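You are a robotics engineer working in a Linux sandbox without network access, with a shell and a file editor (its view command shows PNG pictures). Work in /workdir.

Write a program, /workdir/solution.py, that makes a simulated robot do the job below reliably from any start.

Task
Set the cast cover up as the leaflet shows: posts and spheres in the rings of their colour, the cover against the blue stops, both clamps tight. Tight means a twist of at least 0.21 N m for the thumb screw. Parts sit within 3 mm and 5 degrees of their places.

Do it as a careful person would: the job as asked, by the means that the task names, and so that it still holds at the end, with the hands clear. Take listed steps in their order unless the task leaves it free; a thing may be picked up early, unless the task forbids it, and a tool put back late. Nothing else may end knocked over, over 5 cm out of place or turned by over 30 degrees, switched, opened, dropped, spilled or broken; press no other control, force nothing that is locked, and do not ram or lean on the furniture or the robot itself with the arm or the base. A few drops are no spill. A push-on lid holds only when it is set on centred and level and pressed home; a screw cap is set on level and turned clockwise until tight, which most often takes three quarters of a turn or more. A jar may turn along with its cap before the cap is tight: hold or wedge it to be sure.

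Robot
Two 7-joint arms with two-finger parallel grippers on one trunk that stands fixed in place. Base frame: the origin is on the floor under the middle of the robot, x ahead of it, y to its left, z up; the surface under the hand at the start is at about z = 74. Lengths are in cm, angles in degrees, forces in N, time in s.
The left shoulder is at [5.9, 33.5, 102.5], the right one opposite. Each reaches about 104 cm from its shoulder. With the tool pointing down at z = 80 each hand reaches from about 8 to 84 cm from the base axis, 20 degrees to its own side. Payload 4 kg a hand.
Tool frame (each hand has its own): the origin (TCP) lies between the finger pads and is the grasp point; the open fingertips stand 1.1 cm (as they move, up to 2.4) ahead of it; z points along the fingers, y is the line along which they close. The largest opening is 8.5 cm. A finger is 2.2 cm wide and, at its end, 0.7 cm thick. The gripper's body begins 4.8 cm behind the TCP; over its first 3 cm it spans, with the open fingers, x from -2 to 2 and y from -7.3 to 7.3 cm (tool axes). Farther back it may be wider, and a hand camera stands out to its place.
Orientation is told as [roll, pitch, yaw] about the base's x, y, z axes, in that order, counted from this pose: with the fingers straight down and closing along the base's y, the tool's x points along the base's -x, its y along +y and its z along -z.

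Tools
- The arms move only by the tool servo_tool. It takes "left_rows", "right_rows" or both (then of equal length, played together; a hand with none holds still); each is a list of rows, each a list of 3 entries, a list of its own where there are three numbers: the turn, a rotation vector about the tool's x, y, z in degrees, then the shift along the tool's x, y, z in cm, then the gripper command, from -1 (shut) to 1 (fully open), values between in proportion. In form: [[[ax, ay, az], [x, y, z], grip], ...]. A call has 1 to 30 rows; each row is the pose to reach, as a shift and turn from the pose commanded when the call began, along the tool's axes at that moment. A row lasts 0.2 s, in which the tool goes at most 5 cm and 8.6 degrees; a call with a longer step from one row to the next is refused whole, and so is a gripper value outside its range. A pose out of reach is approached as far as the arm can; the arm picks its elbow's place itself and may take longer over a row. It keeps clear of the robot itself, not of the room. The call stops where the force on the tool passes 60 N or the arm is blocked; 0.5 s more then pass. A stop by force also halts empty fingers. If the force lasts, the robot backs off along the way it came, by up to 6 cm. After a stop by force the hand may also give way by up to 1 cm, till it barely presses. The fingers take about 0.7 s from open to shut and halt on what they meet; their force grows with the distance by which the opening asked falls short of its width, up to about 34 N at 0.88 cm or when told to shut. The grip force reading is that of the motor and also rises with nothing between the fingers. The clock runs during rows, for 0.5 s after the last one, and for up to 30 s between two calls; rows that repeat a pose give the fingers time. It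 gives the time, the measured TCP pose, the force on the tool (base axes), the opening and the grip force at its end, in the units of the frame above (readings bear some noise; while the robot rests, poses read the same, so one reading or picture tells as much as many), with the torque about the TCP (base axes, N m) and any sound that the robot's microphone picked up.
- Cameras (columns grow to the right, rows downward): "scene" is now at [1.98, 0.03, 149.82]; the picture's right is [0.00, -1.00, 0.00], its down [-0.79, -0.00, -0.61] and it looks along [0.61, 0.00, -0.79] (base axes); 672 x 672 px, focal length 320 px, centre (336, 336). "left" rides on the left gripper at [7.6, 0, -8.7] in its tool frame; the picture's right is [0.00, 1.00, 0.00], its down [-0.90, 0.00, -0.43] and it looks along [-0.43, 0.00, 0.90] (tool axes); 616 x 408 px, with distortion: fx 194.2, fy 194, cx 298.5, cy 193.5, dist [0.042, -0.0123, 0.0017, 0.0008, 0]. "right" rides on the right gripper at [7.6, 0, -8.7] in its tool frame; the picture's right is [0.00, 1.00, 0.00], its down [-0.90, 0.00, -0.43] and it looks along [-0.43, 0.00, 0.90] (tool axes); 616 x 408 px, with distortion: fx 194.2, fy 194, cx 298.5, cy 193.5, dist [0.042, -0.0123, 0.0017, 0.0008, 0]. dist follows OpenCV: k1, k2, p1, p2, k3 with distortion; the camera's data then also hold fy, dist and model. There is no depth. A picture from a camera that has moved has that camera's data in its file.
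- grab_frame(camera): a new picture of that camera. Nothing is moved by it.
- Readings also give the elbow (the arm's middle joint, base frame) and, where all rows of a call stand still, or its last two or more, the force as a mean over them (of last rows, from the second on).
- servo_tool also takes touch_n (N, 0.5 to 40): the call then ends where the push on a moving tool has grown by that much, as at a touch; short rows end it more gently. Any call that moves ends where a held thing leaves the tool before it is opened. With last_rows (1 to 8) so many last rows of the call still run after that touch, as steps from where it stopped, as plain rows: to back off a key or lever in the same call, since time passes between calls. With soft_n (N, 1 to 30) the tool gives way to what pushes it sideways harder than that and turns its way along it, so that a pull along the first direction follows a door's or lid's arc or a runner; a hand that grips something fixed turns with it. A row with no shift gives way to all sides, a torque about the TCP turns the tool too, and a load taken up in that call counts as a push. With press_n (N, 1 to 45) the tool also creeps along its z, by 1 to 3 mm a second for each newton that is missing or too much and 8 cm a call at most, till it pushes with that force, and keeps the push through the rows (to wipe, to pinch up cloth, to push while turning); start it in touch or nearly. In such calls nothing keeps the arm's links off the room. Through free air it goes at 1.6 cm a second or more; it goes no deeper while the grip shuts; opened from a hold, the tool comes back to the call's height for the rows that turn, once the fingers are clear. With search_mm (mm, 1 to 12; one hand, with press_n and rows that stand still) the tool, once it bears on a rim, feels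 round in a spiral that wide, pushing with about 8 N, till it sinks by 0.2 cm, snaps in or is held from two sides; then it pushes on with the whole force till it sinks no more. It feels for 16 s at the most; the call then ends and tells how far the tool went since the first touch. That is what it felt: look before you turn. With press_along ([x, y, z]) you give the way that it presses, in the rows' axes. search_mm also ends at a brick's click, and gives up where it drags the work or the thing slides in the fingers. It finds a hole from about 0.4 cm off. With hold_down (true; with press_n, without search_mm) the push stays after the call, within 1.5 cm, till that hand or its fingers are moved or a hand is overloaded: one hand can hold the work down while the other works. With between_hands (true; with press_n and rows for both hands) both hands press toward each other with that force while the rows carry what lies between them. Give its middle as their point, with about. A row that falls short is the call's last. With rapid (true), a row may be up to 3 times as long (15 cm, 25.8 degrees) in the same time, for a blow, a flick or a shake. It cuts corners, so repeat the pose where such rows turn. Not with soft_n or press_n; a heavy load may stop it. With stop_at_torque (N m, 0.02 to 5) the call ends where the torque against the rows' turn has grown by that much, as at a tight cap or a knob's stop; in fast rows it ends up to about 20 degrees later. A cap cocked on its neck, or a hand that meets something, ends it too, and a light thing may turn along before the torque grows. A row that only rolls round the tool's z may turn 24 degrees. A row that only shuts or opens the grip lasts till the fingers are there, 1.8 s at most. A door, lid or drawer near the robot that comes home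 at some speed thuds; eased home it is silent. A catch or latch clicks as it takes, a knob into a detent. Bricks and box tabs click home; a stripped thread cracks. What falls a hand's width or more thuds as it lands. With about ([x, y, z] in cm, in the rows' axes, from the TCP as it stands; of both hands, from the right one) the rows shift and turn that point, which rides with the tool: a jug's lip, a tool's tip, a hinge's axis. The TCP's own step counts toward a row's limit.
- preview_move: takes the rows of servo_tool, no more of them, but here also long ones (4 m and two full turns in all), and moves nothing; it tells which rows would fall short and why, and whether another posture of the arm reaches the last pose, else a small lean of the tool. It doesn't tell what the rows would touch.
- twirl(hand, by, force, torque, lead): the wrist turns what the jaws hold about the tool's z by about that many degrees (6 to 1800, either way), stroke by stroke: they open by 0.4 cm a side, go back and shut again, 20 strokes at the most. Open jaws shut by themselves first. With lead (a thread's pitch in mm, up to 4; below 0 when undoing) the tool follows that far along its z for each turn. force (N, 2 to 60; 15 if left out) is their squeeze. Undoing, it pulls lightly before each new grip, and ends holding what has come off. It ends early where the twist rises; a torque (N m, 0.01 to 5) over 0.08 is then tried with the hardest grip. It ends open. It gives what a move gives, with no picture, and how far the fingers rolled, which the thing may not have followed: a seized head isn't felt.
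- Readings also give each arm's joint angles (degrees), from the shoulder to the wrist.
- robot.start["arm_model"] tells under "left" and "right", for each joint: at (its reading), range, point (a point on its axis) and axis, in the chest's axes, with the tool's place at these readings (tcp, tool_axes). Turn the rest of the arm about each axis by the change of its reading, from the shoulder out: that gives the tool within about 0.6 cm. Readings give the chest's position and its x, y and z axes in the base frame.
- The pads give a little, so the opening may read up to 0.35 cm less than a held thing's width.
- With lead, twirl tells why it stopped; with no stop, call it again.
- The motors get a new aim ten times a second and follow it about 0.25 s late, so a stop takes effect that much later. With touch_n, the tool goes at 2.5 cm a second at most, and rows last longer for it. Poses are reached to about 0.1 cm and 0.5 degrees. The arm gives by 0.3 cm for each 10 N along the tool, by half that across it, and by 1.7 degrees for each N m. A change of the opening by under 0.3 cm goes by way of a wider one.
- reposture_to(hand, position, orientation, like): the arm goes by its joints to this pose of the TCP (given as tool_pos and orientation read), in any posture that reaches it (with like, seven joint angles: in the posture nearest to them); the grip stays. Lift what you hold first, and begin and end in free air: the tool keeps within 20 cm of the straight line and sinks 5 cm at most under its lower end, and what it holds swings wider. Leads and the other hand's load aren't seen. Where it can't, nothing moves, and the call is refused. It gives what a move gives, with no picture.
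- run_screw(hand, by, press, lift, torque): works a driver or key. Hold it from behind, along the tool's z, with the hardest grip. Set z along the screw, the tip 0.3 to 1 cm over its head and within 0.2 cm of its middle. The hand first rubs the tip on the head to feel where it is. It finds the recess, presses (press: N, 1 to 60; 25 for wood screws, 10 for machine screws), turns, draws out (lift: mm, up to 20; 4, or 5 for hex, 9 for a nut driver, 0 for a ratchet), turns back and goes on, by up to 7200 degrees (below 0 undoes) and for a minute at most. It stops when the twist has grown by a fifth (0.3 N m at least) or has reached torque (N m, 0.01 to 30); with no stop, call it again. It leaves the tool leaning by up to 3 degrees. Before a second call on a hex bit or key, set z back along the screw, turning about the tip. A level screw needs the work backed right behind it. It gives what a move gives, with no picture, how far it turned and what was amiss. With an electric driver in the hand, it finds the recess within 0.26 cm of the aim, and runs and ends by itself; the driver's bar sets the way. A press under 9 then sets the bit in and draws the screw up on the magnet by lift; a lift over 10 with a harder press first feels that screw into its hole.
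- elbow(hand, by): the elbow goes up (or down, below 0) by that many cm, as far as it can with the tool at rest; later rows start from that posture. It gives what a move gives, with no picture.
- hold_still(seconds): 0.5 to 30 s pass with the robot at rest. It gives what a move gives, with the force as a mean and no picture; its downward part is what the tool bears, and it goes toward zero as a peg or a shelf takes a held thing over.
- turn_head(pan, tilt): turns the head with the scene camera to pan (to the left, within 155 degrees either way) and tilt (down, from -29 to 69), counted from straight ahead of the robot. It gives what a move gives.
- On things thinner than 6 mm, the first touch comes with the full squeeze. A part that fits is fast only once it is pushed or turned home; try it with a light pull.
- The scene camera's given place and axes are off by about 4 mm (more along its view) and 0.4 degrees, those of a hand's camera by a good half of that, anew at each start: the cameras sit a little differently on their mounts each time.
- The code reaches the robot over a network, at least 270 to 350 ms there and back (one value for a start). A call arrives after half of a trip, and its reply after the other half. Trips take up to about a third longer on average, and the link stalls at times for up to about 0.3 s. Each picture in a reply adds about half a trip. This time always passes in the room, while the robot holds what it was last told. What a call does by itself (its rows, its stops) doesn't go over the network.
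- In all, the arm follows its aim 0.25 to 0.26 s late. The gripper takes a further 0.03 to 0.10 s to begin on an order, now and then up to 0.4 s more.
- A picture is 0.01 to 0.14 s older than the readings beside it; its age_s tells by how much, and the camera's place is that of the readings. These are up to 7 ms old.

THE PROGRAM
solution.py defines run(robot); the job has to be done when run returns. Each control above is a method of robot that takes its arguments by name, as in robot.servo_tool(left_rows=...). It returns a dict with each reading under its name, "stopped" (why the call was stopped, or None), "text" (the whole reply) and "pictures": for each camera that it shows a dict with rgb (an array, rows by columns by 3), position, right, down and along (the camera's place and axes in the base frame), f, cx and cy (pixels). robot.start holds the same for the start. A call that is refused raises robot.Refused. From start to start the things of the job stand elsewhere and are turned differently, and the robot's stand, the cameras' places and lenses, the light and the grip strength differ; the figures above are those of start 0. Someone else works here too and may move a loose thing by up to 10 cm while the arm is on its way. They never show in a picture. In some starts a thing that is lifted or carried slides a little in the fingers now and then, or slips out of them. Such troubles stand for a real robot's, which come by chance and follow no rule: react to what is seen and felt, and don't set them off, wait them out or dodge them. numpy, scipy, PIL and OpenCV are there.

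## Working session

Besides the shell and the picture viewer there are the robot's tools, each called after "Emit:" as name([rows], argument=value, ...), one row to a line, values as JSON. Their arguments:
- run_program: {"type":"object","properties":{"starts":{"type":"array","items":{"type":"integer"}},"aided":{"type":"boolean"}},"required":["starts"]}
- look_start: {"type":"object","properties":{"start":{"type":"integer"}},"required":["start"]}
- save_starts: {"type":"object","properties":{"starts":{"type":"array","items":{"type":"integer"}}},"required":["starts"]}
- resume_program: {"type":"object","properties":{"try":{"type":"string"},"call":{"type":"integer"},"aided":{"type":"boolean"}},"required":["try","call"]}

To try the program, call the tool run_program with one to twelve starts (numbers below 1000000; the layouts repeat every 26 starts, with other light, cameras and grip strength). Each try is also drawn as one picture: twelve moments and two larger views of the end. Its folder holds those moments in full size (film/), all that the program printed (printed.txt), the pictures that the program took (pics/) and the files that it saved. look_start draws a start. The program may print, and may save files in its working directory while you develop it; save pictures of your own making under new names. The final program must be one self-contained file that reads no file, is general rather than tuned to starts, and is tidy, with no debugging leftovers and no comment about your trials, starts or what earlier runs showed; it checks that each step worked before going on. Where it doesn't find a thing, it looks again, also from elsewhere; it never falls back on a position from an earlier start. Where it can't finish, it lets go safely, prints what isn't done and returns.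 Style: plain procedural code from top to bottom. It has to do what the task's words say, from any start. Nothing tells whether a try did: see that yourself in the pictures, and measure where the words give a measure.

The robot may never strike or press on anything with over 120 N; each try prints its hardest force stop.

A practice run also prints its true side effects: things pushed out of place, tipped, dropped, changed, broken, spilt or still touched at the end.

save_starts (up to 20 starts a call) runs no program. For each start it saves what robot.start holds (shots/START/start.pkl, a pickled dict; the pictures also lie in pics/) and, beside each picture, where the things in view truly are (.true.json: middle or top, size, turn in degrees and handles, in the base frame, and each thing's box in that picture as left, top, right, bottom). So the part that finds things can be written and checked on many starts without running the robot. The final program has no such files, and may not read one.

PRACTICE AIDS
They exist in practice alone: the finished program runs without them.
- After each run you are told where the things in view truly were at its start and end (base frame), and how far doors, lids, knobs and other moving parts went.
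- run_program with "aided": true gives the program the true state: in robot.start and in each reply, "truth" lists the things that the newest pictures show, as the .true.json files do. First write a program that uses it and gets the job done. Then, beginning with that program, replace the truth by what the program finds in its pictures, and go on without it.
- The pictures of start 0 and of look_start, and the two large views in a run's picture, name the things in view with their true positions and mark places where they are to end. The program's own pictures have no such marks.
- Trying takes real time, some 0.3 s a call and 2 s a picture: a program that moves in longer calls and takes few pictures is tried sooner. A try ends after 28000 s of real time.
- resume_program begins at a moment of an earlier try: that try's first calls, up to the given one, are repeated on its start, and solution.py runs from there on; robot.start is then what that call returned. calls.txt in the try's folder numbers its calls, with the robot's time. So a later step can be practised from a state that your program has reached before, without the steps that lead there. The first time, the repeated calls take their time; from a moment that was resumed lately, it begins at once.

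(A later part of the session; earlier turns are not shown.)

```bash
cd /workdir; cat src/c3_find.py src/d_motion.py
```

```text
# ---------------------------------------------------------------- finding things

def find_table_edges(views):
    """The table's corners in the plate's frame, from where the pictures show its colour."""
    grid = level_grid(np.arange(-40, 70, 0.5), np.arange(-90, 90, 0.5), -PLATE_THICKNESS)
    tan = 0
    for view in views:
        colours = sample(view['colour'], project(view, apply(S['plate'], grid)), 9)
        tan = tan + (likelihood(colours, MATERIAL['table']) > likelihood(colours, MATERIAL['print']) + 2)
    _, regions, sizes, _ = cv2.connectedComponentsWithStats(cv2.morphologyEx(np.uint8(tan > 0), cv2.MORPH_OPEN, np.ones((5, 5))))
    top = regions == 1 + sizes[1:, cv2.CC_STAT_AREA].argmax()
    xs, ys = grid[top.sum(1) > 30, 0, 0], grid[0, top.sum(0) > 30, 1]
    return np.array([[xs[0], ys[0]], [xs[-1], ys[-1]]])


def votes(backs, material, grid):
    """The mean evidence for the material at the grid's points, over the views that see them."""
    total, seen = np.zeros((2, grid.shape[2], *grid.shape[:2]), np.float32)
    for back in backs:
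        view = back['view']
        if 'height' not in back:
            back['height'] = np.float32(view['pose'][2, 3] + back['depth'] * view['slope'] + 99 * (back['materials'] == MATERIAL['robot']))
        weight = np.minimum(1, 35 / np.maximum(back['depth'], 1)) ** 2
        image = cv2.merge([evidence(back, np.s_[:, :], material) * weight, weight, back['height'] - 200])
        for k, start in enumerate(grid[0, 0]):
            steps = np.c_[grid[0, 1, k] - start, grid[1, 0, k] - start, start - view['pose'][:3, 3]]
            steps = view['lens'] @ view['pose'][:3, :3].T @ steps
            layer = cv2.warpPerspective(image, steps, grid.shape[1::-1], flags=cv2.WARP_INVERSE_MAP | cv2.INTER_NEAREST)
            ahead = steps[2, 0] * np.arange(grid.shape[1]) + (steps[2, 1] * np.arange(len(grid)) + steps[2, 2])[:, None]
            visible = (layer[..., 2] + 200 < start[2] + 0.3) & (ahead > 3)
            total[k] += layer[..., 0] * visible
            seen[k] += layer[..., 1] * visible
    return np.moveaxis(total / (seen + 0.5), 0, -1)


def table_grid(cell, heights):
    low, high = S['edges']
    axes = np.arange(low[0] - 2, min(high[0], 50), cell), np.arange(low[1], high[1], cell), heights - PLATE_THICKNESS
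    return apply(S['plate'], np.stack(np.meshgrid(*axes, indexing='ij'), -1))


def judged(thing, backs):
    thing['score'], area = score(thing, backs)
    thing['match'] = thing['score'] / (area + 1)
    if thing['kind'] in COUNTS and 'credit' not in thing and sunk(thing):
        thing['credit'] = 0.5
    return thing


def find_flat(kind, backs):
    """Guesses at a thing that lies flat on the table, from the shape of its footprint."""
    height, material, xs, ys = {'leaflet': (0.5, 'white', (0, 1.5), (-21, 21)), 'cover': (0.6, 'cast', (-6.2, 6.2), (-6.8, 6.8)),
                                'post rack': (2, 'white', (-7.8, 7.8), (-7.8, 7.8)),
                                'sphere rack': (2, 'white', (-5.5, 5.5), (-7.8, 7.8)),
                                'strap rest': (1.2, 'white', (-5.5, 5.5), (-7.8, 7.8))}[kind]
    cell = 0.5
    grid = table_grid(cell, np.array([height]))
    image, grid = votes(backs, MATERIAL[material], grid)[..., 0], grid[:, :, 0]
    patch = level_grid(*[np.arange(-48, 49) * cell] * 2, 0)
    yaws, responses = np.arange(-90, 90, 4), []
    for yaw in yaws:
        x, y, _ = np.moveaxis(apply(turn(-Z * yaw), patch), -1, 0)
        outside = np.max([xs[0] - x, x - xs[1] - 6 * (kind == 'leaflet'), ys[0] - y, y - ys[1]], axis=0)
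        template = 1.0 * ((outside < 0) & (x < xs[1])) - ((outside > 0) & (outside < 2) & (x < xs[1] + 2))
        responses.append(cv2.filter2D(image, -1, template, borderType=cv2.BORDER_CONSTANT))
    responses, guesses = np.array(responses), []
    for _ in range(3):
        k, i, j = np.unravel_index(responses.argmax(), responses.shape)
        pose = shift(*grid[i, j, :2], S['table']) @ turn(Z * yaws[k] + turn_of(S['plate']))
        for yaw in {'cover': (0, 90, 180, 270), 'strap rest': (0, 180)}.get(kind, (0,)):
            guesses.append(judged(fit({'kind': kind, 'pose': pose @ turn(Z * yaw)}, backs, FLAT, (9, 6, 4, 2, 2)), backs))
        responses[:, norm(grid - grid[i, j], axis=-1) < 7] = -np.inf
    return guesses


@cache
def spine(kind):
    """Points along a part's length, with their materials and weights; also the direction of that length."""
    axis = 0 if kind == 'strap' else 2
    points, materials, weights = [], [], []
    for part in solids(kind):
        low, high = part['points'].min(0), part['points'].max(0)
        count = int(np.ceil((high - low)[axis] / 0.7))
        for s in (np.arange(count) + 0.5) / count:
            points.append(np.where(np.arange(3) == axis, low + s * (high - low), (low + high) / 2))
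            materials.append(MATERIAL['steel'] if part['material'] in SHINY else part['material'])
            weights.append((high - low)[1] * (high - low)[axis] / count)
    return np.array(points), materials, np.array(weights), np.eye(3)[axis]


def guess_part(kind, material, seed, grid, volumes, backs):
    """The best fit of the part among poses that put a piece of that material at the seed."""
    points, materials, weights, axis = spine(kind)
    headings = np.vstack([Z, -Z, [apply(turn(Z * a), X) for a in range(0, 360, 15)], directions(90)])
    anchors = points[np.array(materials) == material]
    lifts = np.array([-0.8, 0, 0.8])[:, None, None, None, None] * Z
    spots = seed + lifts + ((points - anchors[:, None]) @ axis)[:, None, :, None] * headings[:, None]
    steps = np.array([grid[1, 0, 0], grid[0, 1, 0], grid[0, 0, 1]]) - grid[0, 0, 0]
    cells = np.round((spots - grid[0, 0, 0]) @ inv(steps)).astype(int).clip(0, np.array(grid.shape[:3]) - 1)
    merit = sum(w * volumes[m][tuple(np.moveaxis(cells[..., k, :], -1, 0))] for k, (m, w) in enumerate(zip(materials, weights)))
    merit -= (spots[..., 2] < S['table'] + 0.1) @ weights
    merit[..., :26] += 0.6
    guesses = []
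    for _ in range(14):
        lift, anchor, k = np.unravel_index(merit.argmax(), merit.shape)
        merit[:, :, headings @ headings[k] > 0.93] = -np.inf
        attitudes = [turn(swing(Z, headings[k]))]
        if kind == 'strap':
            level = turn(Z * np.degrees(np.arctan2(headings[k][1], headings[k][0])))
            attitudes = [level @ turn(-Y * np.degrees(np.arcsin(headings[k][2]))) @ turn(X * roll) for roll in (0, 90)]
        for attitude in attitudes:
            guess = {'kind': kind, 'pose': shift(seed + lifts[lift].ravel()) @ attitude @ shift(-anchors[anchor]), 'freedom': FREE}
            guesses.append(max((judged(other, backs) for other in [guess, *resting(guess, backs)]), key=merit_of))
    best = max((judged(fit(guess, backs, guess['freedom']), backs) for guess in sorted(guesses, key=merit_of)[-5:]), key=merit_of)
    return max(best, refit(best, backs), key=merit_of)


def sunk(thing):
    """Whether an end of the part lies inside the table or a fixture, other than in a hole."""
    ends = apply(thing['pose'], spine(thing['kind'])[0])
    end = ends[ends[:, 2].argmin()]
    return end[2] < surface(end) + 0.05 and all(norm((seat - end)[:2]) > 0.5 for seat in seats(thing['kind']))


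def merit_of(thing):
    return thing['score'] * (0.1 + thing.get('support', 0)) * thing.get('credit', 1)


def surface(point):
    """The height of the table or of the fixture under the point."""
    above = np.r_[point[:2], 200]
    return max([S['table']] + [200 - cast(part, thing['pose'], above, -Z) for thing in S['things']
                               if thing['kind'] in HOLES for part in solids(thing['kind'])])


def places(kind):
    return [S['plate'] @ place for place in PLACES[kind]]


def seats(kind):
    """The points at which a round part may sit in a hole."""
    holes = {**HOLES, 'standoff': [(0, 0, 2.5)] * (kind == 'button')}
    points = [apply(thing['pose'], hole) for thing in S['things'] for hole in holes.get(thing['kind'], [])]
    return [np.r_[point[:2], S['table'] + 7.2] for point in points] if kind == 'screw' else points


def resting(thing, backs):
    """The thing in each nearby pose in which it could be at rest, with the freedom that is left to it there."""
    kind, pose, middle = thing['kind'], thing['pose'], centre(thing)
    sight = backs[0]['view']['pose'][:3, 3] - middle
    up, tilt = pose[2, :3], np.radians(LYING_TILT.get(kind, 90))
    ups = {'cover': [Z], 'strap': [Z, -Z, Y, -Y]}.get(kind, [Z, -Z, unit(np.r_[up[:2] + 1e-6, 0]) * np.sin(tilt) + Z * np.cos(tilt)])
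    found = []
    for side in (side for side in ups if side @ up > 0.5):
        level = shift(middle) @ turn(swing(pose[:3, :3] @ side, Z)) @ shift(-middle) @ pose
        lowest = corners({'kind': kind, 'pose': level})[:, 2].min()
        found.append((shift(sight / sight[2] * (surface(middle) - lowest)) @ level, FLAT))
    if kind not in ROUND:
        found += [(place, FLAT) for place in places(kind) if norm(centre({'kind': kind, 'pose': place}) - middle) < 1.5]
    elif up[2] > 0.7:
        freedom = np.diag([0.1, 0.1, 1, 2, 2, 0]) if kind == 'screw' else 0.02 * FLAT
        found += [(shift(seat), freedom) for seat in seats(kind) if norm(seat - pose[:3, 3]) < 1.5]
    return [{'kind': kind, 'pose': pose, 'freedom': freedom, 'credit': 1.2} for pose, freedom in found]


def refit(thing, backs):
    """The thing fitted anew to these views, either way round; a pose at rest gets the benefit of the doubt."""
    kind = thing['kind']
    middle = MODELS[kind][0]['points'].mean(0)
    loose = [fit({'kind': kind, 'pose': thing['pose'] @ shift(middle) @ turn(Y * angle) @ shift(-middle)}, backs, FREE) for angle in (0, 180)]
    guesses = [guess for other in loose for guess in resting(other, backs)]
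    if kind == 'button':
        head = shift(apply(loose[0]['pose'], middle))
        attitudes = [np.eye(4), turn(Y * 180), *[turn(Z * yaw) @ turn(Y * 90) for yaw in range(0, 360, 45)]]
        guesses += [guess for attitude in attitudes for guess in resting({'kind': kind, 'pose': head @ attitude @ shift(-middle)}, backs)]
    guesses = [fit(guess, backs, guess['freedom'], (4, 3, 2, 2)) for guess in guesses]
    return max((judged(guess, backs) for guess in loose + guesses), key=merit_of)


def nearest_views(backs, point, count=7):
    """The backdrops of the views that see the point from nearest."""
    seeing = []
    for back in backs:
        view = back['view']
        column, row = project(view, point).round().astype(int)
        height, width = back['depth'].shape
        if 0 <= column < width and 0 <= row < height and back['materials'][row, column] != MATERIAL['robot']:
            seeing.append(back)
    return sorted(seeing, key=lambda back: norm(back['view']['pose'][:3, 3] - point))[:count]


def missing(kind):
    return COUNTS.get(kind, 1) - sum(thing['kind'] == kind for thing in S['things'])


def convincing(thing):
    body = apply(thing['pose'], MODELS[thing['kind']][0]['points'].mean(0))
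    match = 0.05 if thing.get('credit', 1) > 1 else 0.2
    return thing['match'] > match and thing['support'] > 0.22 and thing['outline'] > 20 and body[2] > surface(body) + 0.1


def find_parts(material, kinds, views):
    """Adds the missing parts of these kinds that the views show, starting from patches of the material."""
    material = MATERIAL[material]
    backs = [backdrop(view, S['things']) for view in views]
    grid = table_grid(0.5, np.arange(0.4, 11, 0.6))
    volumes = {m: votes(backs, m, grid) for m in {m for kind in kinds for m in spine(kind)[1]}}
    strength = gaussian_filter(volumes[material], 0.8, mode='nearest')
    guesses = []
    for _ in range(2 * sum(map(missing, kinds)) + 3):
        cell = np.unravel_index(strength.argmax(), strength.shape)
        if strength[cell] < 0.15:
            break
        seed, near = grid[cell], nearest_views(backs, grid[cell])
        strength[norm((grid - seed) * (1, 1, 0.5), axis=-1) < 1.6] = 0
        if not near:
            continue
        found = [guess_part(kind, material, seed, grid, volumes, near) for kind in kinds]
        guesses += found
        best = max(found, key=merit_of)
        if convincing(best):
            for spot in apply(best['pose'], spine(best['kind'])[0]):
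                strength[norm(grid - spot, axis=-1) < 1.5] = 0
    while guesses:
        best = max(guesses, key=merit_of)
        guesses = [guess for guess in guesses if guess is not best]
        if convincing(best) and missing(best['kind']):
            S['things'].append(best)
            backs = [backdrop(view, S['things']) for view in views]
            guesses = [judged(guess, nearest_views(backs, centre(guess))) for guess in guesses if gap(guess, best) > -0.3]


def find_seated(kind, views):
    """Tries every hole for a missing part that hardly stands out from the fixture."""
    for _ in range(missing(kind)):
        backs = [backdrop(view, S['things']) for view in views]
        guesses = [judged({'kind': kind, 'pose': shift(seat)}, nearest_views(backs, seat)) for seat in seats(kind)]
        guesses = [guess for guess in sorted(guesses, key=lambda guess: guess['match'])[-4:] if guess['score']]
        guesses = [refit(guess, nearest_views(backs, guess['pose'][:3, 3])) for guess in guesses]
        guesses = [guess for guess in guesses if convincing(guess) and guess.get('credit', 1) > 1]
        if not guesses:
            break
        S['things'].append(max(guesses, key=merit_of))


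def gap(part, thing):
    """How far the middle line of the part keeps from the thing's surface; negative inside it."""
    points = apply(inv(thing['pose']) @ part['pose'], spine(part['kind'])[0])
    return min((points @ p['planes'][:, :3].T + p['planes'][:, 3]).max(1).min() for p in MODELS[thing['kind']])


def find_missing(views):
    """Searches the views for every thing that is not known yet."""
    for kind in (*FIXTURES, 'cover'):
        if missing(kind):
            guesses = [guess for guess in find_flat(kind, [backdrop(view, S['things']) for view in views]) if convincing(guess)]
            S['things'] += sorted(guesses, key=merit_of)[-1:]
    for material, kinds in (('red', ('pillar', 'strap')), ('blue', ('post',)), ('gold', ('standoff',)), ('white', ('sphere',)),
                            ('black', ('screw',)), ('steel', ('sphere', 'screw', 'button'))):
        for _ in range(2):
            wanted = [kind for kind in kinds if missing(kind)]
            if wanted:
                find_parts(material, wanted, views)
        if len(kinds) == 1 or material == 'steel':
            find_seated(kinds[-1], views)


# ---------------------------------------------------------------- moving

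def call(name, **arguments):
    reply = getattr(S['robot'], name)(**arguments)
    if 'left_tool_pos' in reply:
        S['now'] = reply
    return reply


def tool(hand):
    roll, pitch, yaw = S['now'][hand + '_orientation']
    return shift(S['now'][hand + '_tool_pos']) @ turn(Z * yaw) @ turn(Y * pitch) @ turn(X * roll) @ turn(Y * 180)


def arm_shape(hand, poses):
    """Reach, wrist bend and wrist roll of the arm at these tool poses, with its elbow up and a little out."""
    shoulder = S['shoulder'][hand]
    wrist = poses[..., :3, 3] - WRIST * poses[..., :3, 2]
    reach = norm(wrist - shoulder, axis=-1, keepdims=True)
    line = (wrist - shoulder) / reach
    along = (UPPER_ARM ** 2 - FOREARM ** 2 + reach ** 2) / (2 * reach)
    up = unit(Z - line * line[..., 2:])
    out = 0.9 * up + 0.43 * SIDE[hand] * np.cross(up, line)
    elbow = shoulder + along * line + out * np.sqrt(np.maximum(UPPER_ARM ** 2 - along ** 2, 0))
    f = np.einsum('...i,...ij->...j', unit(wrist - elbow), poses[..., :3, :3])
    return reach[..., 0], np.degrees(np.arccos(np.clip(f[..., 2], -1, 1))), np.degrees(np.arctan2(-f[..., 1], f[..., 0]))


def sweep(hand, start, end, roll_at_start=None):
    """Poses on the line from start to end; the wrist rolls the way round that its joint allows."""
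    lean = swing(start[:3, 2], end[:3, 2])
    rest = turn_of(inv(turn(lean) @ start) @ end)[2]

    def poses(roll):
        path = np.array([turn(lean * s) @ start @ turn(Z * roll * s) for s in np.linspace(0, 1, 33)])
        path[:, :3, 3] = np.linspace(start[:3, 3], end[:3, 3], 33)
        return path

    rolls = np.unwrap(arm_shape(hand, poses(rest))[2], period=360)
    if roll_at_start is not None:
        rolls += 360 * np.round((roll_at_start - rolls[0]) / 360)
    return poses(rest + 360 * np.round(rolls[-1] / 360) * (abs(rolls[-1]) > 190))


def wrist_roll(hand):
    return SIDE[hand] * S['now'][hand + '_joint angles'][6]


def to_rows(base, poses, hand):
    local = inv(base) @ np.asarray(poses)
    grip = float(np.clip(2 * S['opening'][hand] / FULL_OPENING - 1, -1, 1))
    return [[w.tolist(), pose[:3, 3].tolist(), grip] for w, pose in zip(turn_of(local), local)]


def follow(paths, step=4.6, rest=0, **options):
    """Leads one hand or both through their lists of poses, in rows of at most that step."""
    times = {}
    for hand, path in paths.items():
        path = np.array([tool(hand), *path])
        moves = inv(path[:-1]) @ path[1:]
        lengths = np.maximum(norm(moves[:, :3, 3], axis=1) / step, norm(turn_of(moves), axis=1) / 8)
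        times[hand] = path, moves, np.r_[0, np.cumsum(lengths + 1e-9)]
    count = max(1, int(np.ceil(max(t[-1] for _, _, t in times.values()))))
    stations = {}
    for hand, (path, moves, t) in times.items():
        places = np.interp(np.linspace(0, t[-1], count + 1), t, np.arange(len(t)))
        legs = np.minimum(places.astype(int), len(moves) - 1)
        stations[hand] = [path[i] @ shift(moves[i, :3, 3] * s) @ turn(turn_of(moves[i]) * s)
                          for i, s in zip(legs, places - legs)]
        stations[hand] += stations[hand][-1:] * rest
    first = 0
    while first < count + rest:
        last = min(first + 30, count + rest)
        while any(norm(turn_of(inv(p[first]) @ np.array(p[first:last + 1])), axis=1).max() > 172 for p in stations.values()):
            last -= 1
        reply = call('servo_tool', **{hand + '_rows': to_rows(p[first], p[first + 1:last + 1], hand)
                                      for hand, p in stations.items()}, **options)
        if reply['stopped'] or 'out of reach' in reply['text']:
            break
        first = last
    return reply
```

```bash
cd /workdir; cat src/e_plan.py src/f_choose.py
```

```text
# ---------------------------------------------------------------- planning grasps

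CELL = 0.1
MAP_CORNER, MAP_SHAPE = np.array([10, -85]), (1100, 1700)
TIGHT, EASY, BODY, TRAVEL = 0.2, 0.4, 0.6, 2.0  # sideways margins of the height maps
BACK_OFF = 9.0  # how far a hand stands back from a grasp to look at it

# Where the pads may hold a part: a frame whose y is the closing line, the width there, and a stretch of its z.
HOLDS = {
    'standoff': [(np.eye(4), 2.0, 0, 2.4)],
    'button': [(np.eye(4), 1.6, 0, 1.0)],
    'post': [(np.eye(4), 2.0, 0, 4.7)],
    'pillar': [(np.eye(4), 2.0, 0, 4.4)],
    'sphere': [(np.eye(4), 2.5, 3.6, 4.5)],
    'screw': [(np.eye(4), 3.0, 0.9, 2.3)],
    'cover': [(shift(-0.8, -0.2, 0) @ turn(Z * yaw), 4.0, 2.2, 3.5) for yaw in range(0, 360, 15)],
    'strap': [(shift(x, 0, 0.6) @ turn(X * roll) @ turn(Z * yaw), width, -half, half) for x in (1, 2, 3, 4.5, 6) for yaw in (0, 180)
              for roll, width, half in ((0, 2.0, 0.6), (90, 1.2, 1.0), (-90, 1.2, 1.0))],
}
# How far a part goes into its place, and how much of that way it may fall once it is let go.
ENTRY = {'standoff': (1.3, 0.5), 'button': (0.85, 0.3), 'post': (1.3, 0.5), 'pillar': (1.3, 0.5), 'sphere': (1.3, 0.5),
         'strap': (0.8, 0.2), 'screw': (6.4, 0.0), 'cover': (1.2, 0.0)}


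def skin(pieces, spacing):
    """Points all over the surface of the pieces."""
    found = []
    for part in pieces:
        axes = [np.linspace(a, b, int(np.ceil((b - a) / spacing)) + 1) for a, b in zip(part['points'].min(0), part['points'].max(0))]
        grid = np.stack(np.meshgrid(*axes), -1).reshape(-1, 3)
        outside = (grid @ part['planes'][:, :3].T + part['planes'][:, 3]).max(1)
        found += [part['points'], grid[(outside < 0.01) & (outside > -0.7 * spacing)]]
    return np.vstack(found)


@cache
def hand_skin(opening):
    """Points on the pads and points on the rest of the hand."""
    pieces = hand_pieces(opening)
    return skin(pieces[:4], 0.45), skin(pieces[4:], 1.2)


@cache
def part_skin(kind):
    return skin(solids(kind), 0.4)


def without(*things):
    return [other for other in S['things'] if not any(other is thing for thing in things)]


def terrain(things):
    """Height maps of the table with these things on it, one for each margin."""
    heights = np.full(MAP_SHAPE, S['table'], np.float32)
    for thing in things:
        for part in solids(thing['kind']):
            cells = (apply(thing['pose'], part['points'])[:, :2] - MAP_CORNER) / CELL
            low, high = np.floor(cells.min(0)).astype(int).clip(0), np.minimum(np.ceil(cells.max(0)).astype(int) + 1, MAP_SHAPE)
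            grid = level_grid(*[corner + CELL * np.arange(a, b) for corner, a, b in zip(MAP_CORNER, low, high)], 0)
            eye = np.r_[thing['pose'][:2, 3], 1e5]
            window = heights[low[0]:high[0], low[1]:high[1]]
            window[:] = np.maximum(window, 1e5 - cast(part, thing['pose'], eye, (grid - eye) / 1e5))
    disc = cv2.getStructuringElement(cv2.MORPH_ELLIPSE, (5, 5))
    maps = {}
    for margin in TIGHT, EASY, BODY:
        heights = maps[margin] = cv2.dilate(heights, disc)
    maps[TRAVEL] = cv2.dilate(heights, np.ones((25, 25)))
    return maps


def headroom(points, poses, heights):
    """For each pose, how far the lowest of the points that ride with it keeps above the map."""
    spots = poses[..., :3, :3] @ points.T + poses[..., :3, 3:]
    rows, columns = (((spots[..., i, :] - MAP_CORNER[i]) / CELL + 0.5).astype(int).clip(0, MAP_SHAPE[i] - 1) for i in (0, 1))
    return (spots[..., 2, :] - heights[rows, columns]).min(-1)


def beyond(value, low, high):
    return np.maximum(np.maximum(low - value, value - high), 0)


def angle_between(poses, pose):
    return np.degrees(np.arccos(np.clip(((poses[..., :3, :3] * pose[:3, :3]).sum((-1, -2)) - 1) / 2, -1, 1)))


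def strain(hand, poses):
    """A cost for how awkward these tool poses are for the arm; infinite where it is not to take them."""
    reach, bend, roll = arm_shape(hand, poses)
    lean = np.degrees(np.arccos(np.clip(-poses[..., 2, 2], -1, 1)))
    cost = (beyond(reach, 38, 62) / 6) ** 2 + (beyond(bend, 40, 90) / 15) ** 2 + (beyond(roll, -90, 90) / 45) ** 2 + (lean / 60) ** 2
    for other, failed in S['failures']:
        cost = cost + 1.5 * (other == hand) * (angle_between(poses, failed) < 25) * (norm(poses[..., :3, 3] - failed[:3, 3], axis=-1) < 3)
    return np.where(beyond(reach, 30, 69) + beyond(bend, 24, 108) + beyond(roll, -148, 148) + beyond(lean, 0, 66) > 0, np.inf, cost)


@cache
def grips(kind):
    """Tool poses in the part's frame that hold it, their widths, and a cost for how poor each hold is."""
    found = []
    for frame, width, low, high in HOLDS[kind]:
        line = np.linspace(low, high, 20)[:, None] * Z
        across = np.arange(-6, 7) * 0.25 if kind in ROUND else [0]
        tips = np.array([(x, 0, z) for x in across for z in np.arange(low - 1.35, high + 0.5, 0.15)])
        for lean in {'cover': (-10, 0, 10), 'strap': range(-40, 41, 10)}.get(kind, range(-150, 151, 10)):
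            attitude = pointing_down(0, lean)
            x, _, z = np.moveaxis((line - tips[:, None]) @ attitude[:3, :3], -1, 0)
            inside = np.clip(np.minimum(1.1 - abs(x), np.minimum(-z, 3.6 + z)) / 0.35, 0, 1)
            share = np.minimum(inside.mean(1) * max(1, (high - low) / 2.6), 1)
            x, z = ((inside * value).sum(1) / (inside.sum(1) + 1e-9) for value in (x, z))
            costs = 4 * (1 - share) ** 2 + 0.6 * x ** 2 + 0.3 * (z + 1.2) ** 2 + 0.1 * abs(frame[0, 3] - 2) * (kind == 'strap')
            backmost = ((apply(inv(frame), part_skin(kind)) @ attitude[:3, 2]).min() - tips @ attitude[:3, 2])
            good = (share > 0.22) & (backmost > -5.5) & ((tips[:, 2] > low - 0.1) | (kind != 'cover'))
            found += [(frame @ shift(tip) @ attitude @ shift(-fingertip(width) * Z), width, cost) for tip, cost in zip(tips[good], costs[good])]
    return [np.array(column) for column in zip(*found)]


def spun(kind, pose):
    """The pose, and for a round part the same place with the part turned about its axis."""
    if kind not in ROUND:
        return pose[None]
    return np.array([pose @ turn(Z * angle) for angle in range(0, 360, 15)])


def squared(thing):
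    """The thing's pose, so chosen among those that look alike that its y is level or its z points up."""
    pose = thing['pose']
    if thing['kind'] in ROUND:
        return pose @ turn(Z * np.degrees(np.arctan2(pose[2, 1], pose[2, 0])))
    return pose @ shift(1.2 * Z) @ turn(X * 180) if thing['kind'] == 'strap' and pose[2, 2] < 0 else pose


def rough_costs(hand, poses, widths, maps, slack):
    """The arm's strain at each pose, where at least the corners of the fingertips are free."""
    costs = strain(hand, poses) + 2 * poses[..., 2, 1] ** 2
    for width in np.unique(widths):
        tips = np.array([(x, side * y, fingertip(width)) for x in (-1.1, 0, 1.1) for side in (-1, 1) for y in (width / 2, width / 2 + 1)])
        chosen = np.isfinite(costs) & (widths == width)
        costs[chosen] += np.where(headroom(tips, poses[chosen], maps[TIGHT]) + slack > 0.13, 0, np.inf)
    return costs


def best_stance(poses, costs, width, maps, slack):
    """The best of these tool poses at which the hand has room to close and open: cost, pose and opening."""
    best = np.inf, None, None
    for i in np.argsort(costs):
        if costs[i] >= best[0]:
            break
        way = np.array([poses[i] @ shift(-back * Z) for back in (0, 1.5, 4, BACK_OFF)])
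        for gap, margin, penalty in (0.9, EASY, 0), (0.5, EASY, 0.3), (0.4, TIGHT, 1), (0.25, TIGHT, 2):
            pads, body = hand_skin(width + 2 * gap)
            room = min(headroom(hand_skin(width)[0], poses[i], maps[margin]), headroom(pads, way, maps[margin]).min())
            cost = costs[i] + penalty + 3 * beyond(room, 0.25, np.inf)
            if room + slack > 0.13 and cost < best[0] and headroom(body, way, maps[BODY]).min() + slack > 0.4:
                best = cost, poses[i], width + 2 * gap
            if best[0] <= costs[i] + penalty:
                break
    return best


def slack_at(kind, goal):
    """How far above its goal a part may be let go."""
    return ENTRY[kind][1] if goal['hole'] else 0.4


def plan_move(hand, thing, goal, maps, like=None):
    """The best way for the hand to take the thing and set it at the goal; its cost is infinite if there is none."""
    kind, slack = thing['kind'], slack_at(thing['kind'], goal)
    holds, widths, hold_costs = grips(kind)
    picks, puts = (spun(kind, pose) @ holds[:, None] for pose in (squared(thing), goal['pose']))
    pick_costs = rough_costs(hand, picks, widths[:, None], maps, 0)
    if like is not None:
        pick_costs += np.minimum(angle_between(picks, like) / 30, 1)
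    usable = np.flatnonzero(np.isfinite(pick_costs).any(1))
    put_costs = np.full_like(pick_costs, np.inf)
    put_costs[usable] = rough_costs(hand, puts[usable], widths[usable, None], maps, slack)
    bounds = hold_costs + pick_costs.min(1) + put_costs.min(1)
    best, order = {'cost': np.inf}, np.argsort(bounds)
    for i in order[np.unique(np.geomspace(1, max(1, np.isfinite(bounds).sum()), 200).astype(int)) - 1]:
        if bounds[i] >= best['cost'] - 0.1:
            break
        pick_cost, pick, opening = best_stance(picks[i], pick_costs[i], widths[i], maps, 0)
        if pick is not None:
            put_cost, put, _ = best_stance(puts[i], put_costs[i], widths[i], maps, slack)
            if hold_costs[i] + pick_cost + put_cost < best['cost']:
                best = {'cost': hold_costs[i] + pick_cost + put_cost, 'hand': hand, 'thing': thing, 'goal': goal,
                        'pick': pick, 'opening': opening, 'width': widths[i], 'put': put}
    return best


def cost_of(plan):
    return plan['cost']


def best_move(thing, goals, maps):
    """The cheapest plan that takes the thing to one of the goals; the search ends at one that is good enough."""
    best = {'cost': np.inf}
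    aside = centre(thing)[1] - S['plate'][1, 3]
    for hand in sorted(HANDS, key=lambda hand: -SIDE[hand] * aside):
        for goal in goals:
            if SIDE[hand] * aside > -20 and best['cost'] > 3:
                best = min(best, plan_move(hand, thing, goal, maps), key=cost_of)
    return best


# ---------------------------------------------------------------- choosing the next move

def lies_at(thing, place):
    """Whether the thing is at this place, as closely as the job needs."""
    kind = thing['kind']
    error = inv(place) @ squared(thing)
    tilt = np.degrees(np.arccos(min(error[2, 2], 1)))
    if kind == 'screw':
        tip = apply(error, -6.4 * Z)
        return norm(tip[:2]) < 0.6 and tilt < 9 and -0.4 < error[2, 3] < 1.2 and any(
            norm(apply(strap['pose'], SCREW_REACH * X) - place[:3, 3]) < 2 for strap in S['things'] if strap['kind'] == 'strap')
    if kind in ROUND:
        return norm(error[:3, 3]) < 0.3 and tilt < 6
    return norm(error[:2, 3]) < 0.25 and abs(error[2, 3]) < 0.3 and norm(turn_of(error)) < 4.5


def placed(thing):
    return thing['kind'] in PLACES and any(lies_at(thing, place) for place in places(thing['kind']))


def loose_parts():
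    return [thing for thing in S['things'] if thing['kind'] in PLACES and not placed(thing)]


def open_places(kind):
    return [place for place in places(kind) if not any(lies_at(thing, place) for thing in S['things'] if thing['kind'] == kind)]


def spacing(thing, other):
    """How far apart two things are, seen from above."""
    a, b = (apply(t['pose'], part_skin(t['kind']))[:, :2] for t in (thing, other))
    return cKDTree(a).query(b)[0].min()


def in_the_way(kind, place, margin=0.5):
    return [thing for thing in loose_parts() if spacing(thing, {'kind': kind, 'pose': place}) < margin]


def free_spots(maps, near):
    """A few roomy spots on the table, the better ones first."""
    grid = level_grid(*[corner + CELL * np.arange(0, count, 5) for corner, count in zip(MAP_CORNER, MAP_SHAPE)], S['table'])
    local = apply(inv(S['plate']), grid)[..., :2]
    free = (maps[TIGHT][::5, ::5] < S['table'] + 0.1) & ((local > S['edges'][0] + 2) & (local < S['edges'][1] - 2)).all(-1)
    room = cv2.distanceTransform(np.uint8(free), cv2.DIST_L2, 5) * 5 * CELL
    merit = np.minimum(room, 7.5) - 0.03 * norm(grid - near, axis=-1) - 0.2 * (beyond(grid[..., 0], 38, 62) + beyond(grid[..., 1], -45, 45))
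    spots = []
    for _ in range(8):
        cell = np.unravel_index(merit.argmax(), merit.shape)
        spots.append((grid[cell], room[cell]))
        merit[norm(grid - grid[cell], axis=-1) < 9] = -np.inf
    return spots


def parking(thing, maps):
    """Goals at which the thing may wait: empty holes if it stands upright, or else lying on the table."""
    kind, goals = thing['kind'], []
    if kind in ROUND and thing['pose'][2, 2] > 0.9:
        holes = [seat for seat in seats(kind) if abs(seat[1] - S['plate'][1, 3]) > 15 and norm(seat - thing['pose'][:3, 3]) > 2]
        holes = [seat for seat in holes if kind != 'screw' or surface(seat) > S['table'] + 3]
        holes = [seat for seat in holes if headroom(np.r_[seat[:2], surface(seat)][None], np.eye(4), maps[TRAVEL]) > -0.2]
        goals += [{'pose': shift(seat), 'hole': True} for seat in sorted(holes, key=lambda seat: norm(seat - centre(thing)))[:6]]
    lying = turn(Y * LYING_TILT.get(kind, 90)) if kind in ROUND else np.eye(4)
    attitudes = [turn(X * 40), turn(X * -40)] if kind == 'strap' and abs(thing['pose'][2, 1]) > 0.7 else [lying]
    for spot, room in free_spots(maps, centre(thing)):
        for yaw in 0, 45, -45, 90, -90, 135, -135, 180:
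            for attitude in attitudes:
                poses = []
                for turned in turn(Z * (yaw + 180)) @ attitude, turn(Z * (yaw + 180)) @ lying:
                    points = corners({'kind': kind, 'pose': turned})
                    poses.append(shift(spot - np.r_[(points.min(0) + points.max(0))[:2] / 2, points[:, 2].min()]) @ turned)
                if room > 3 and headroom(part_skin(kind), poses[1], maps[BODY]) > -0.05:
                    goals.append({'pose': poses[0], 'rest': poses[1], 'hole': False, 'penalty': 0.5 * beyond(room, 6, np.inf)})
    return goals


def plan_parking(thing, goals=(), absent=()):
    """The best plan that parks the thing such that it can go on to one of the goals, or at least be picked up again."""
    maps = terrain(without(thing, *absent))
    best = {'cost': np.inf}
    for count, spot in enumerate(parking(thing, maps)):
        if best['cost'] < 4 + 0.15 * count:
            break
        first = best_move(thing, [spot], maps)
        cost = first['cost'] + spot.get('penalty', 0)
        if cost < best['cost']:
            waiting = {'kind': thing['kind'], 'pose': spot.get('rest', spot['pose'])}
            cost += best_move(waiting, goals, maps)['cost'] if goals else 0
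            if cost < best['cost']:
                best = dict(first, cost=cost)
    return best


def goals_for(thing):
    """The open places for the thing that nothing else blocks, the nearest first."""
    kind = thing['kind']
    free = [place for place in open_places(kind) if all(other is thing for other in in_the_way(kind, place))]
    return [{'pose': place, 'hole': True} for place in sorted(free, key=lambda place: norm(place[:3, 3] - centre(thing)))]


def next_plan(kind):
    """The next move toward setting the parts of this kind: first whatever is in the way, then a part itself."""
    later = list(PLACES)[list(PLACES).index('cover') + 1:]
    blockers = [thing for place in open_places('cover') for thing in in_the_way('cover', place, 1) if thing['kind'] in later]
    blockers += [thing for place in open_places(kind) for thing in in_the_way(kind, place) if thing['kind'] != kind]
    for thing in blockers:
        plan = plan_parking(thing, [{'pose': place, 'hole': True} for place in open_places(thing['kind'])])
        plan = plan if plan['cost'] < np.inf else plan_parking(thing)
        if plan['cost'] < np.inf:
            return plan
    parts = [thing for thing in loose_parts() if thing['kind'] == kind]
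    best = {'cost': np.inf}
    for thing in sorted(parts, key=lambda thing: -SIDE[S['hand']] * centre(thing)[1]):
        best = min(best, best_move(thing, goals_for(thing), terrain(without(thing))), key=cost_of)
        if best['cost'] < 3:
            return best
    if best['cost'] > 6:
        best = min([best, *[plan_parking(thing, goals_for(thing)) for thing in parts]], key=cost_of)
    if best['cost'] < 10:
        return best
    for thing in parts + blockers:
        for other in sorted(loose_parts(), key=lambda other: spacing(thing, other)):
            if other is not thing and spacing(thing, other) < 6 and plan_parking(thing, absent=[other])['cost'] < min(best['cost'], 99) - 4:
                plan = plan_parking(other)
                if plan['cost'] < np.inf:
                    return plan
    return best
```

```bash
cd /workdir; cat src/g_travel.py src/x_debug.py
```

```text
# ---------------------------------------------------------------- travelling clear of everything

HAND_BALLS = np.array([(0, 0, -1, 5), (0, 0, -8, 7.5), (7, 0, -11, 4.5), (2, 0, -16, 7), (0, 0, -24, 6), (0, 0, -32, 7)])
REST_POSTURE = [-20, 25, -45, 100, 20, 70, 70]


def hands_apart(poses, other):
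    """The least room between a hand at any of these poses and the other hand."""
    balls = (np.reshape(poses, (-1, 4, 4))[:, :3] @ np.c_[HAND_BALLS[:, :3], np.ones(len(HAND_BALLS))].T).transpose(0, 2, 1)
    return (norm(balls[:, :, None] - apply(other, HAND_BALLS[:, :3]), axis=-1) - HAND_BALLS[:, 3, None] - HAND_BALLS[:, 3]).min()


def carried(hand):
    """Points on the hand and on what it holds, in the tool frame."""
    points = list(hand_skin(round(max(S['opening'][hand], S['now'][hand + '_width']), 0)))
    if S['load'] and S['load']['hand'] == hand:
        points.append(apply(S['load']['grip'], part_skin(S['load']['kind'])))
    return np.vstack(points)


def route(hand, target):
    """Poses that lead to the target as low as is safe: straight, or bowed toward the robot if that is much lower."""
    heights, points, routes = terrain(S['things'])[TRAVEL], carried(hand), []
    for bow in 0, 10, 20:
        poses = sweep(hand, tool(hand), target, wrist_roll(hand))
        poses[:, 0, 3] -= bow * np.sin(np.linspace(0, np.pi, len(poses))) ** 0.5
        needed = poses[:, 2, 3] + np.maximum(0, 1.5 - headroom(points, poses, heights))
        needed[1:-1] = np.max([needed[:-2], needed[1:-1], needed[2:]], axis=0)
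        needed = np.minimum(np.maximum.accumulate(needed), np.maximum.accumulate(needed[::-1])[::-1])
        lift = (needed - poses[:, 2, 3]).max()
        poses[:, 2, 3] = needed
        routes.append((lift + bow + 2 * beyond(arm_shape(hand, poses)[0], 30, 70).max(), poses))
    return min(routes, key=lambda option: option[0])[1]


def pose_error(hand, target):
    return norm(target[:3, 3] - tool(hand)[:3, 3]), angle_between(tool(hand), target)


def settle(hand, target, tries=3, within=0.08):
    """Corrects the hand's pose until it is at the target; tells whether it came near it."""
    for _ in range(tries):
        distance, angle = pose_error(hand, target)
        if (distance < within and angle < 8 * within) or follow({hand: [target]}, rest=1)['stopped']:
            break
    distance, angle = pose_error(hand, target)
    return distance < 0.5 + within and angle < 4


def travel(hand, poses, target):
    for path in [poses[0]], poses, [target]:
        if len(path) > 1 or pose_error(hand, path[0])[0] > 0.7:
            if follow({hand: path})['stopped']:
                return False
    return settle(hand, target, within=0.5)


def home(hand):
    return shift(44, S['plate'][1, 3] + SIDE[hand] * 42, 99) @ pointing_down(SIDE[hand] * 135)


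def go(hand, target):
    """Takes the hand to the target over everything on the table; the other hand makes way if it has to."""
    poses, other = route(hand, target), OTHER[hand]
    if hands_apart([*poses, target], tool(other)) < 3:
        travel(other, route(other, home(other)), home(other))
    if travel(hand, poses, target):
        return True
    S['failures'].append((hand, target))
    return False


def unwind(hand):
    """Brings the arm back to its plain posture, high above the table."""
    follow({hand: [shift(Z * max(0, 100 - tool(hand)[2, 3])) @ tool(hand)]})
    call('reposture_to', hand=hand, position=[40, SIDE[hand] * 30, 100], orientation=[0, 0, SIDE[hand] * 90], like=REST_POSTURE)


# ---------------------------------------------------------------- looking

# Survey stations of the left camera: x and y from the plate, yaw and lean. The right one mirrors them in another order.
STATIONS = [(0, 26, 90, 35), (-7, 10, 170, 0), (-7, 30, 180, 0), (-2, 47, 180, 0), (3, 33, 200, 0), (16, 46, 180, 10),
            (14, 29, 180, 15), (14, 9, 180, 15), (3, 13, 170, 0)]
RIGHT_ORDER = (0, 2, 1, 8, 7, 6, 5, 4, 3)


def snap(hand):
    return make_view(hand, call('grab_frame', camera=hand)['pictures'][hand])


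def survey(middle):
    """Pictures of the whole table from both hands; each new survey stands a little elsewhere."""
    offset = np.array([(0, 0), (4, 4), (-3, 2), (2, -2)][S['surveys'] % 4])
    S['surveys'] += 1
    views = []
    for hand in sorted(HANDS, key=lambda hand: SIDE[hand] * tool(hand)[1, 3]):
        S['opening'][hand] = FULL_OPENING
        unwind(hand)
    for pair in zip(STATIONS, [STATIONS[i] for i in RIGHT_ORDER]):
        paths = {}
        for hand, (x, y, yaw, lean) in zip(HANDS, pair):
            camera = shift(np.clip(middle[0] + x + offset[0], 36, middle[0] + 16), middle[1] + SIDE[hand] * (y + offset[1]), 100)
            paths[hand] = sweep(hand, tool(hand), camera @ pointing_down(SIDE[hand] * yaw, lean) @ shift(-CAMERA_IN_TOOL), wrist_roll(hand))
        follow(paths, rest=1)
        views += [snap(hand) for hand in HANDS]
    return views


def revise(things, views, trust=0.0):
    """Fits these things anew to the views, and forgets those that are not there any more.

    With trust, a thing keeps its pose unless another one is better by that share.
    """
    for thing in things:
        backs = nearest_views([backdrop(view, without(thing)) for view in views], centre(thing))
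        if not backs:
            continue
        known = judged(fit({'kind': thing['kind'], 'pose': thing['pose']}, backs, 0.01 * FLAT, (2,)), backs)
        found = refit(thing, backs) if known['outline'] > 20 else known
        if convincing(found) and norm(centre(found) - centre(thing)) < 3:
            if not trust or merit_of(found) > (1.2 + trust) * known['score'] * (0.1 + known['support']):
                thing['pose'] = found['pose']
        elif known['match'] < -0.1 and known['outline'] > 20:
            S['things'] = without(thing)


def search():
    """Surveys the table anew, checks what is known and looks for what is missing."""
    views = [prepare(view) for view in survey(S['plate'][:2, 3])]
    revise(loose_parts(), views, trust=0.2)
    find_missing(views)


def inspect(thing, hand, stance):
    """Two close pictures of the thing, the last from this stance; tells whether it is still known."""
    aside = stance[:3, 1] * (1, 1, 0) * 7
    beside = min((shift(side * aside) @ stance for side in (1, -1)),
                 key=lambda pose: min(strain(hand, pose), 50) + 0.05 * norm((pose - tool(hand))[:3, 3]))
    beside = shift(Z * max(0, 1.5 - headroom(carried(hand), beside, terrain(S['things'])[TRAVEL]))) @ beside
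    views = []
    for pose in beside, stance:
        go(hand, pose)
        views.append(prepare(snap(hand)))
    revise([thing], views)
    revise([other for other in loose_parts() if other is not thing and spacing(thing, other) < 4], views, trust=0.15)
    thing['inspected'] = True
    if any(missing(kind) for kind in COUNTS):
        find_missing(views)
    return any(other is thing for other in S['things'])


def watch(hand, point, poses):
    """Sets the other hand's camera beside the point, clear of the hand's poses; tells whether it got there."""
    other, heights = OTHER[hand], terrain(S['things'])[TRAVEL]
    best, best_cost = None, 12
    for yaw, distance, height in product(range(0, 360, 15), (21, 26), (96, 99)):
        facing = pointing_down(yaw, 56)
        toward = unit(facing[:3, 2] * (1, 1, 0))
        pose = shift(*(point - distance * toward)[:2], height) @ facing @ shift(-CAMERA_IN_TOOL)
        cost = (strain(other, pose) + 2 * (1 - abs(toward @ poses[0][:3, 1])) + 0.2 * (distance - 21) + 0.2 * (height - 96)
                + 3 * beyond(SIDE[other] * toward[1], -1, -0.5) + 0.01 * angle_between(tool(other), pose))
        if cost < best_cost and hands_apart(poses, pose) > 3.5 and headroom(carried(other), pose, heights) > 1:
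            best, best_cost = pose, cost
    return best is not None and (max(pose_error(other, best)) < 3 or go(other, best))


# ---- development logging
import pickle as _pk, time as _time, traceback as _tb
_LOG = open('log.txt', 'w'); _N = [0]; _T0 = _time.time(); _REC = open('rec.pkl', 'wb')
np.set_printoptions(suppress=True, linewidth=220, precision=2)
def _log(*a):
    print('%3d %6.1f' % (_N[0], S['now']['clock']), *a, file=_LOG, flush=True)
def _rel(p):
    return (np.array(p) - S['plate'][:3, 3]).round(2) if S.get('plate') is not None else np.round(p, 2)
def _tilt(p): return float(np.degrees(np.arccos(np.clip(p[2, 2], -1, 1))))
def _state():
    return {k: v for k, v in S.items() if k not in ('robot', 'now')} | {'now': {k: v for k, v in S['now'].items() if k not in ('pictures', 'arm_model')}}
def _rec(tag, **k):
    _pk.dump(dict(tag=tag, n=_N[0], S=_state(), **k), _REC); _REC.flush()
_call = call
def call(name, **a):
    _N[0] += 1
    try:
        r = _call(name, **a)
    except Exception as e:
        _log('REFUSED', name, e); raise
    if name == 'grab_frame':
        p = r['pictures'][a['camera']]; S['truth'] = r.get('truth')
        _pk.dump(dict(tag='pic', n=_N[0], hand=a['camera'], pic={k: v for k, v in p.items() if k != 'rgb'}, truth=r.get('truth'), now=_state()['now']), _REC)
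        return r
    hs = [h for h in HANDS if h + '_rows' in a or a.get('hand') == h]
    opts = {k: v for k, v in a.items() if 'rows' not in k and k not in ('hand', 'like', 'press_along', 'position', 'orientation')}
    txt = ' | '.join(l for l in r['text'].split('\n') if not any(l.startswith(k) for k in ('clock', 'left_', 'right_', 'chest', 'head')))[:330]
    for h in hs:
        _log('    .', name[:5], h[0], len(a.get(h + '_rows', [])), opts or '', _rel(r[h + '_tool_pos']), 'w%.2f' % r[h + '_width'], 'F', np.round(r[h + '_wrist_force']).astype(int), 'Tz%.2f' % r[h + '_torque'][2], 'J', np.round(r[h + '_joint angles']).astype(int), r['stopped'] or '', txt)
    return r
_snap = snap
def snap(hand):
    v = _snap(hand); v['n'] = _N[0]; return v
def _truth(kind, pose):
    names = {'standoff': 'standoff', 'rest button': 'button', 'stop post': 'post', 'datum sphere': 'sphere', 'heel pillar': 'pillar', 'clamp strap': 'strap', 'cast gearbox cover': 'cover', 'thumb screw': 'screw'}
    P = np.vstack([p['points'] for p in MODELS[kind]]); c = apply(pose, (P.min(0) + P.max(0)) / 2)
    m = min((x for x in S.get('truth') or [] if names.get(x['name']) == kind), key=lambda x: norm(c - x['centre']), default=None)
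    return '' if m is None or norm(c - m['centre']) > 3 else 'ERR %s true tilt %s' % ((c - m['centre']).round(2), m['tilt'])
def _wrap(name, before=None, after=None):
    f = globals()[name]
    def g(*a, **k):
        t = _time.time(); x = before(*a, **k) if before else None
        r = f(*a, **k)
        if after: after(r, x, _time.time() - t, *a, **k)
        return r
    globals()[name] = g
def _desc(t): return '%s %s t%.0f' % (t['kind'], _rel(t['pose'][:3, 3]), _tilt(t['pose']))
def _lean(p): return float(np.degrees(np.arccos(np.clip(-p[2, 2], -1, 1))) * np.sign(p[2, 0] + 1e-9))
def _b_rev(things, views, trust=0):
    _rec('revise', ids=[[o is t for o in S['things']].index(True) for t in things], views=[v.get('n') for v in views], trust=trust); return [t['pose'] for t in things]
def _a_rev(r, old, dt, things, views, trust=0):
    for t, p in zip(things, old):
        gone = not any(o is t for o in S['things'])
        if len(things) < 4 or gone or t['pose'] is not p:
            _log('  revise', _desc(t), 'GONE' if gone else 'kept' if t['pose'] is p else 'moved %s' % (centre(t) - centre({'kind': t['kind'], 'pose': p})).round(2), 'placed' * placed(t), _truth(t['kind'], t['pose']), '%.1fs' % dt)
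_wrap('revise', _b_rev, _a_rev)
def _b_fm(views):
    _rec('find', views=[v.get('n') for v in views]); return list(S['things'])
def _a_fm(r, old, dt, views):
    for t in S['things']:
        if not any(o is t for o in old): _log('  found', _desc(t), 'm%.2f s%.2f' % (t['match'], t['support']))
    _log('FIND %.0fs missing' % dt, {k: missing(k) for k in (*COUNTS, *FIXTURES) if missing(k)})
_wrap('find_missing', _b_fm, _a_fm)
def _a_np(p, x, dt, kind):
    if p['cost'] == np.inf: _log('PLAN', kind, 'NONE')
    else: _log('PLAN', _desc(p['thing']), p['hand'], 'to', _rel(p['goal']['pose'][:3, 3]), 'cost %.1f lean %.0f %.0f gap %.2f %.1fs' % (p['cost'], _lean(p['pick']), _lean(p['put']), (p['opening'] - p['width']) / 2, dt))
_wrap('next_plan', lambda kind: _rec('plan', kind=kind), _a_np)
def _b_mg(hands):
    return S['load']['grip'], _N[0], dict(S['load'])
def _a_mg(r, x, dt, hands):
    l = S['load']; T = tool(l['hand']); a, b = T @ x[0], T @ l['grip']; tip = Z * MODELS[l['kind']][-1]['points'][:, 2].min() * (l['kind'] in ROUND)
    _rec('grip', before=x[2], views=list(range(x[1] + 1, _N[0] + 1)))
    _log('  grip', len(hands), 'tip moved', (apply(b, tip) - apply(a, tip)).round(2), 'turned', turn_of(b @ inv(a)).round(1), 'prior', _truth(l['kind'], a), 'fit', _truth(l['kind'], b))
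_wrap('measure_grip', _b_mg, _a_mg)
_wrap('pick_up', None, lambda r, x, dt, p: _log('  pick', 'ok' if r else 'FAILED', 'lean %.0f' % _lean(p['pick']), 'gap %.2f' % ((p['opening'] - p['width']) / 2)))
for _n in ('push_in', 'push_screw_in', 'slide_to_stops', 'lay_down'):
    _wrap(_n, None, lambda r, x, dt, hand, pose, *a, _n=_n: _log('  ' + _n, 'ok' if r else 'FAILED', 'off', (tool(hand) - pose)[:3, 3].round(2)))
_wrap('feel_for_hole', lambda *a, **k: _log('  FEEL'))
_wrap('put_aside', lambda *a, **k: _log('  PUT ASIDE'))
_wrap('search', lambda *a, **k: _log('SEARCH'))
_wrap('tighten', lambda s: _log('TIGHTEN', _desc(s)))
_wrap('go', None, lambda r, x, dt, hand, t: r or _log('  GO FAILED', hand, _rel(t[:3, 3]), np.round(pose_error(hand, t), 1), np.round(arm_shape(hand, t))))
_wrap('watch', None, lambda r, x, dt, *a: r or _log('  NO WATCH'))
_run = run
def run(robot):
    try:
        _run(robot)
    except Exception:
        _LOG.write(_tb.format_exc()); _LOG.flush(); print(_tb.format_exc()[-700:])
    _rec('end'); _log('END real %.0f s' % (_time.time() - _T0), next_step()); _REC.close()
```

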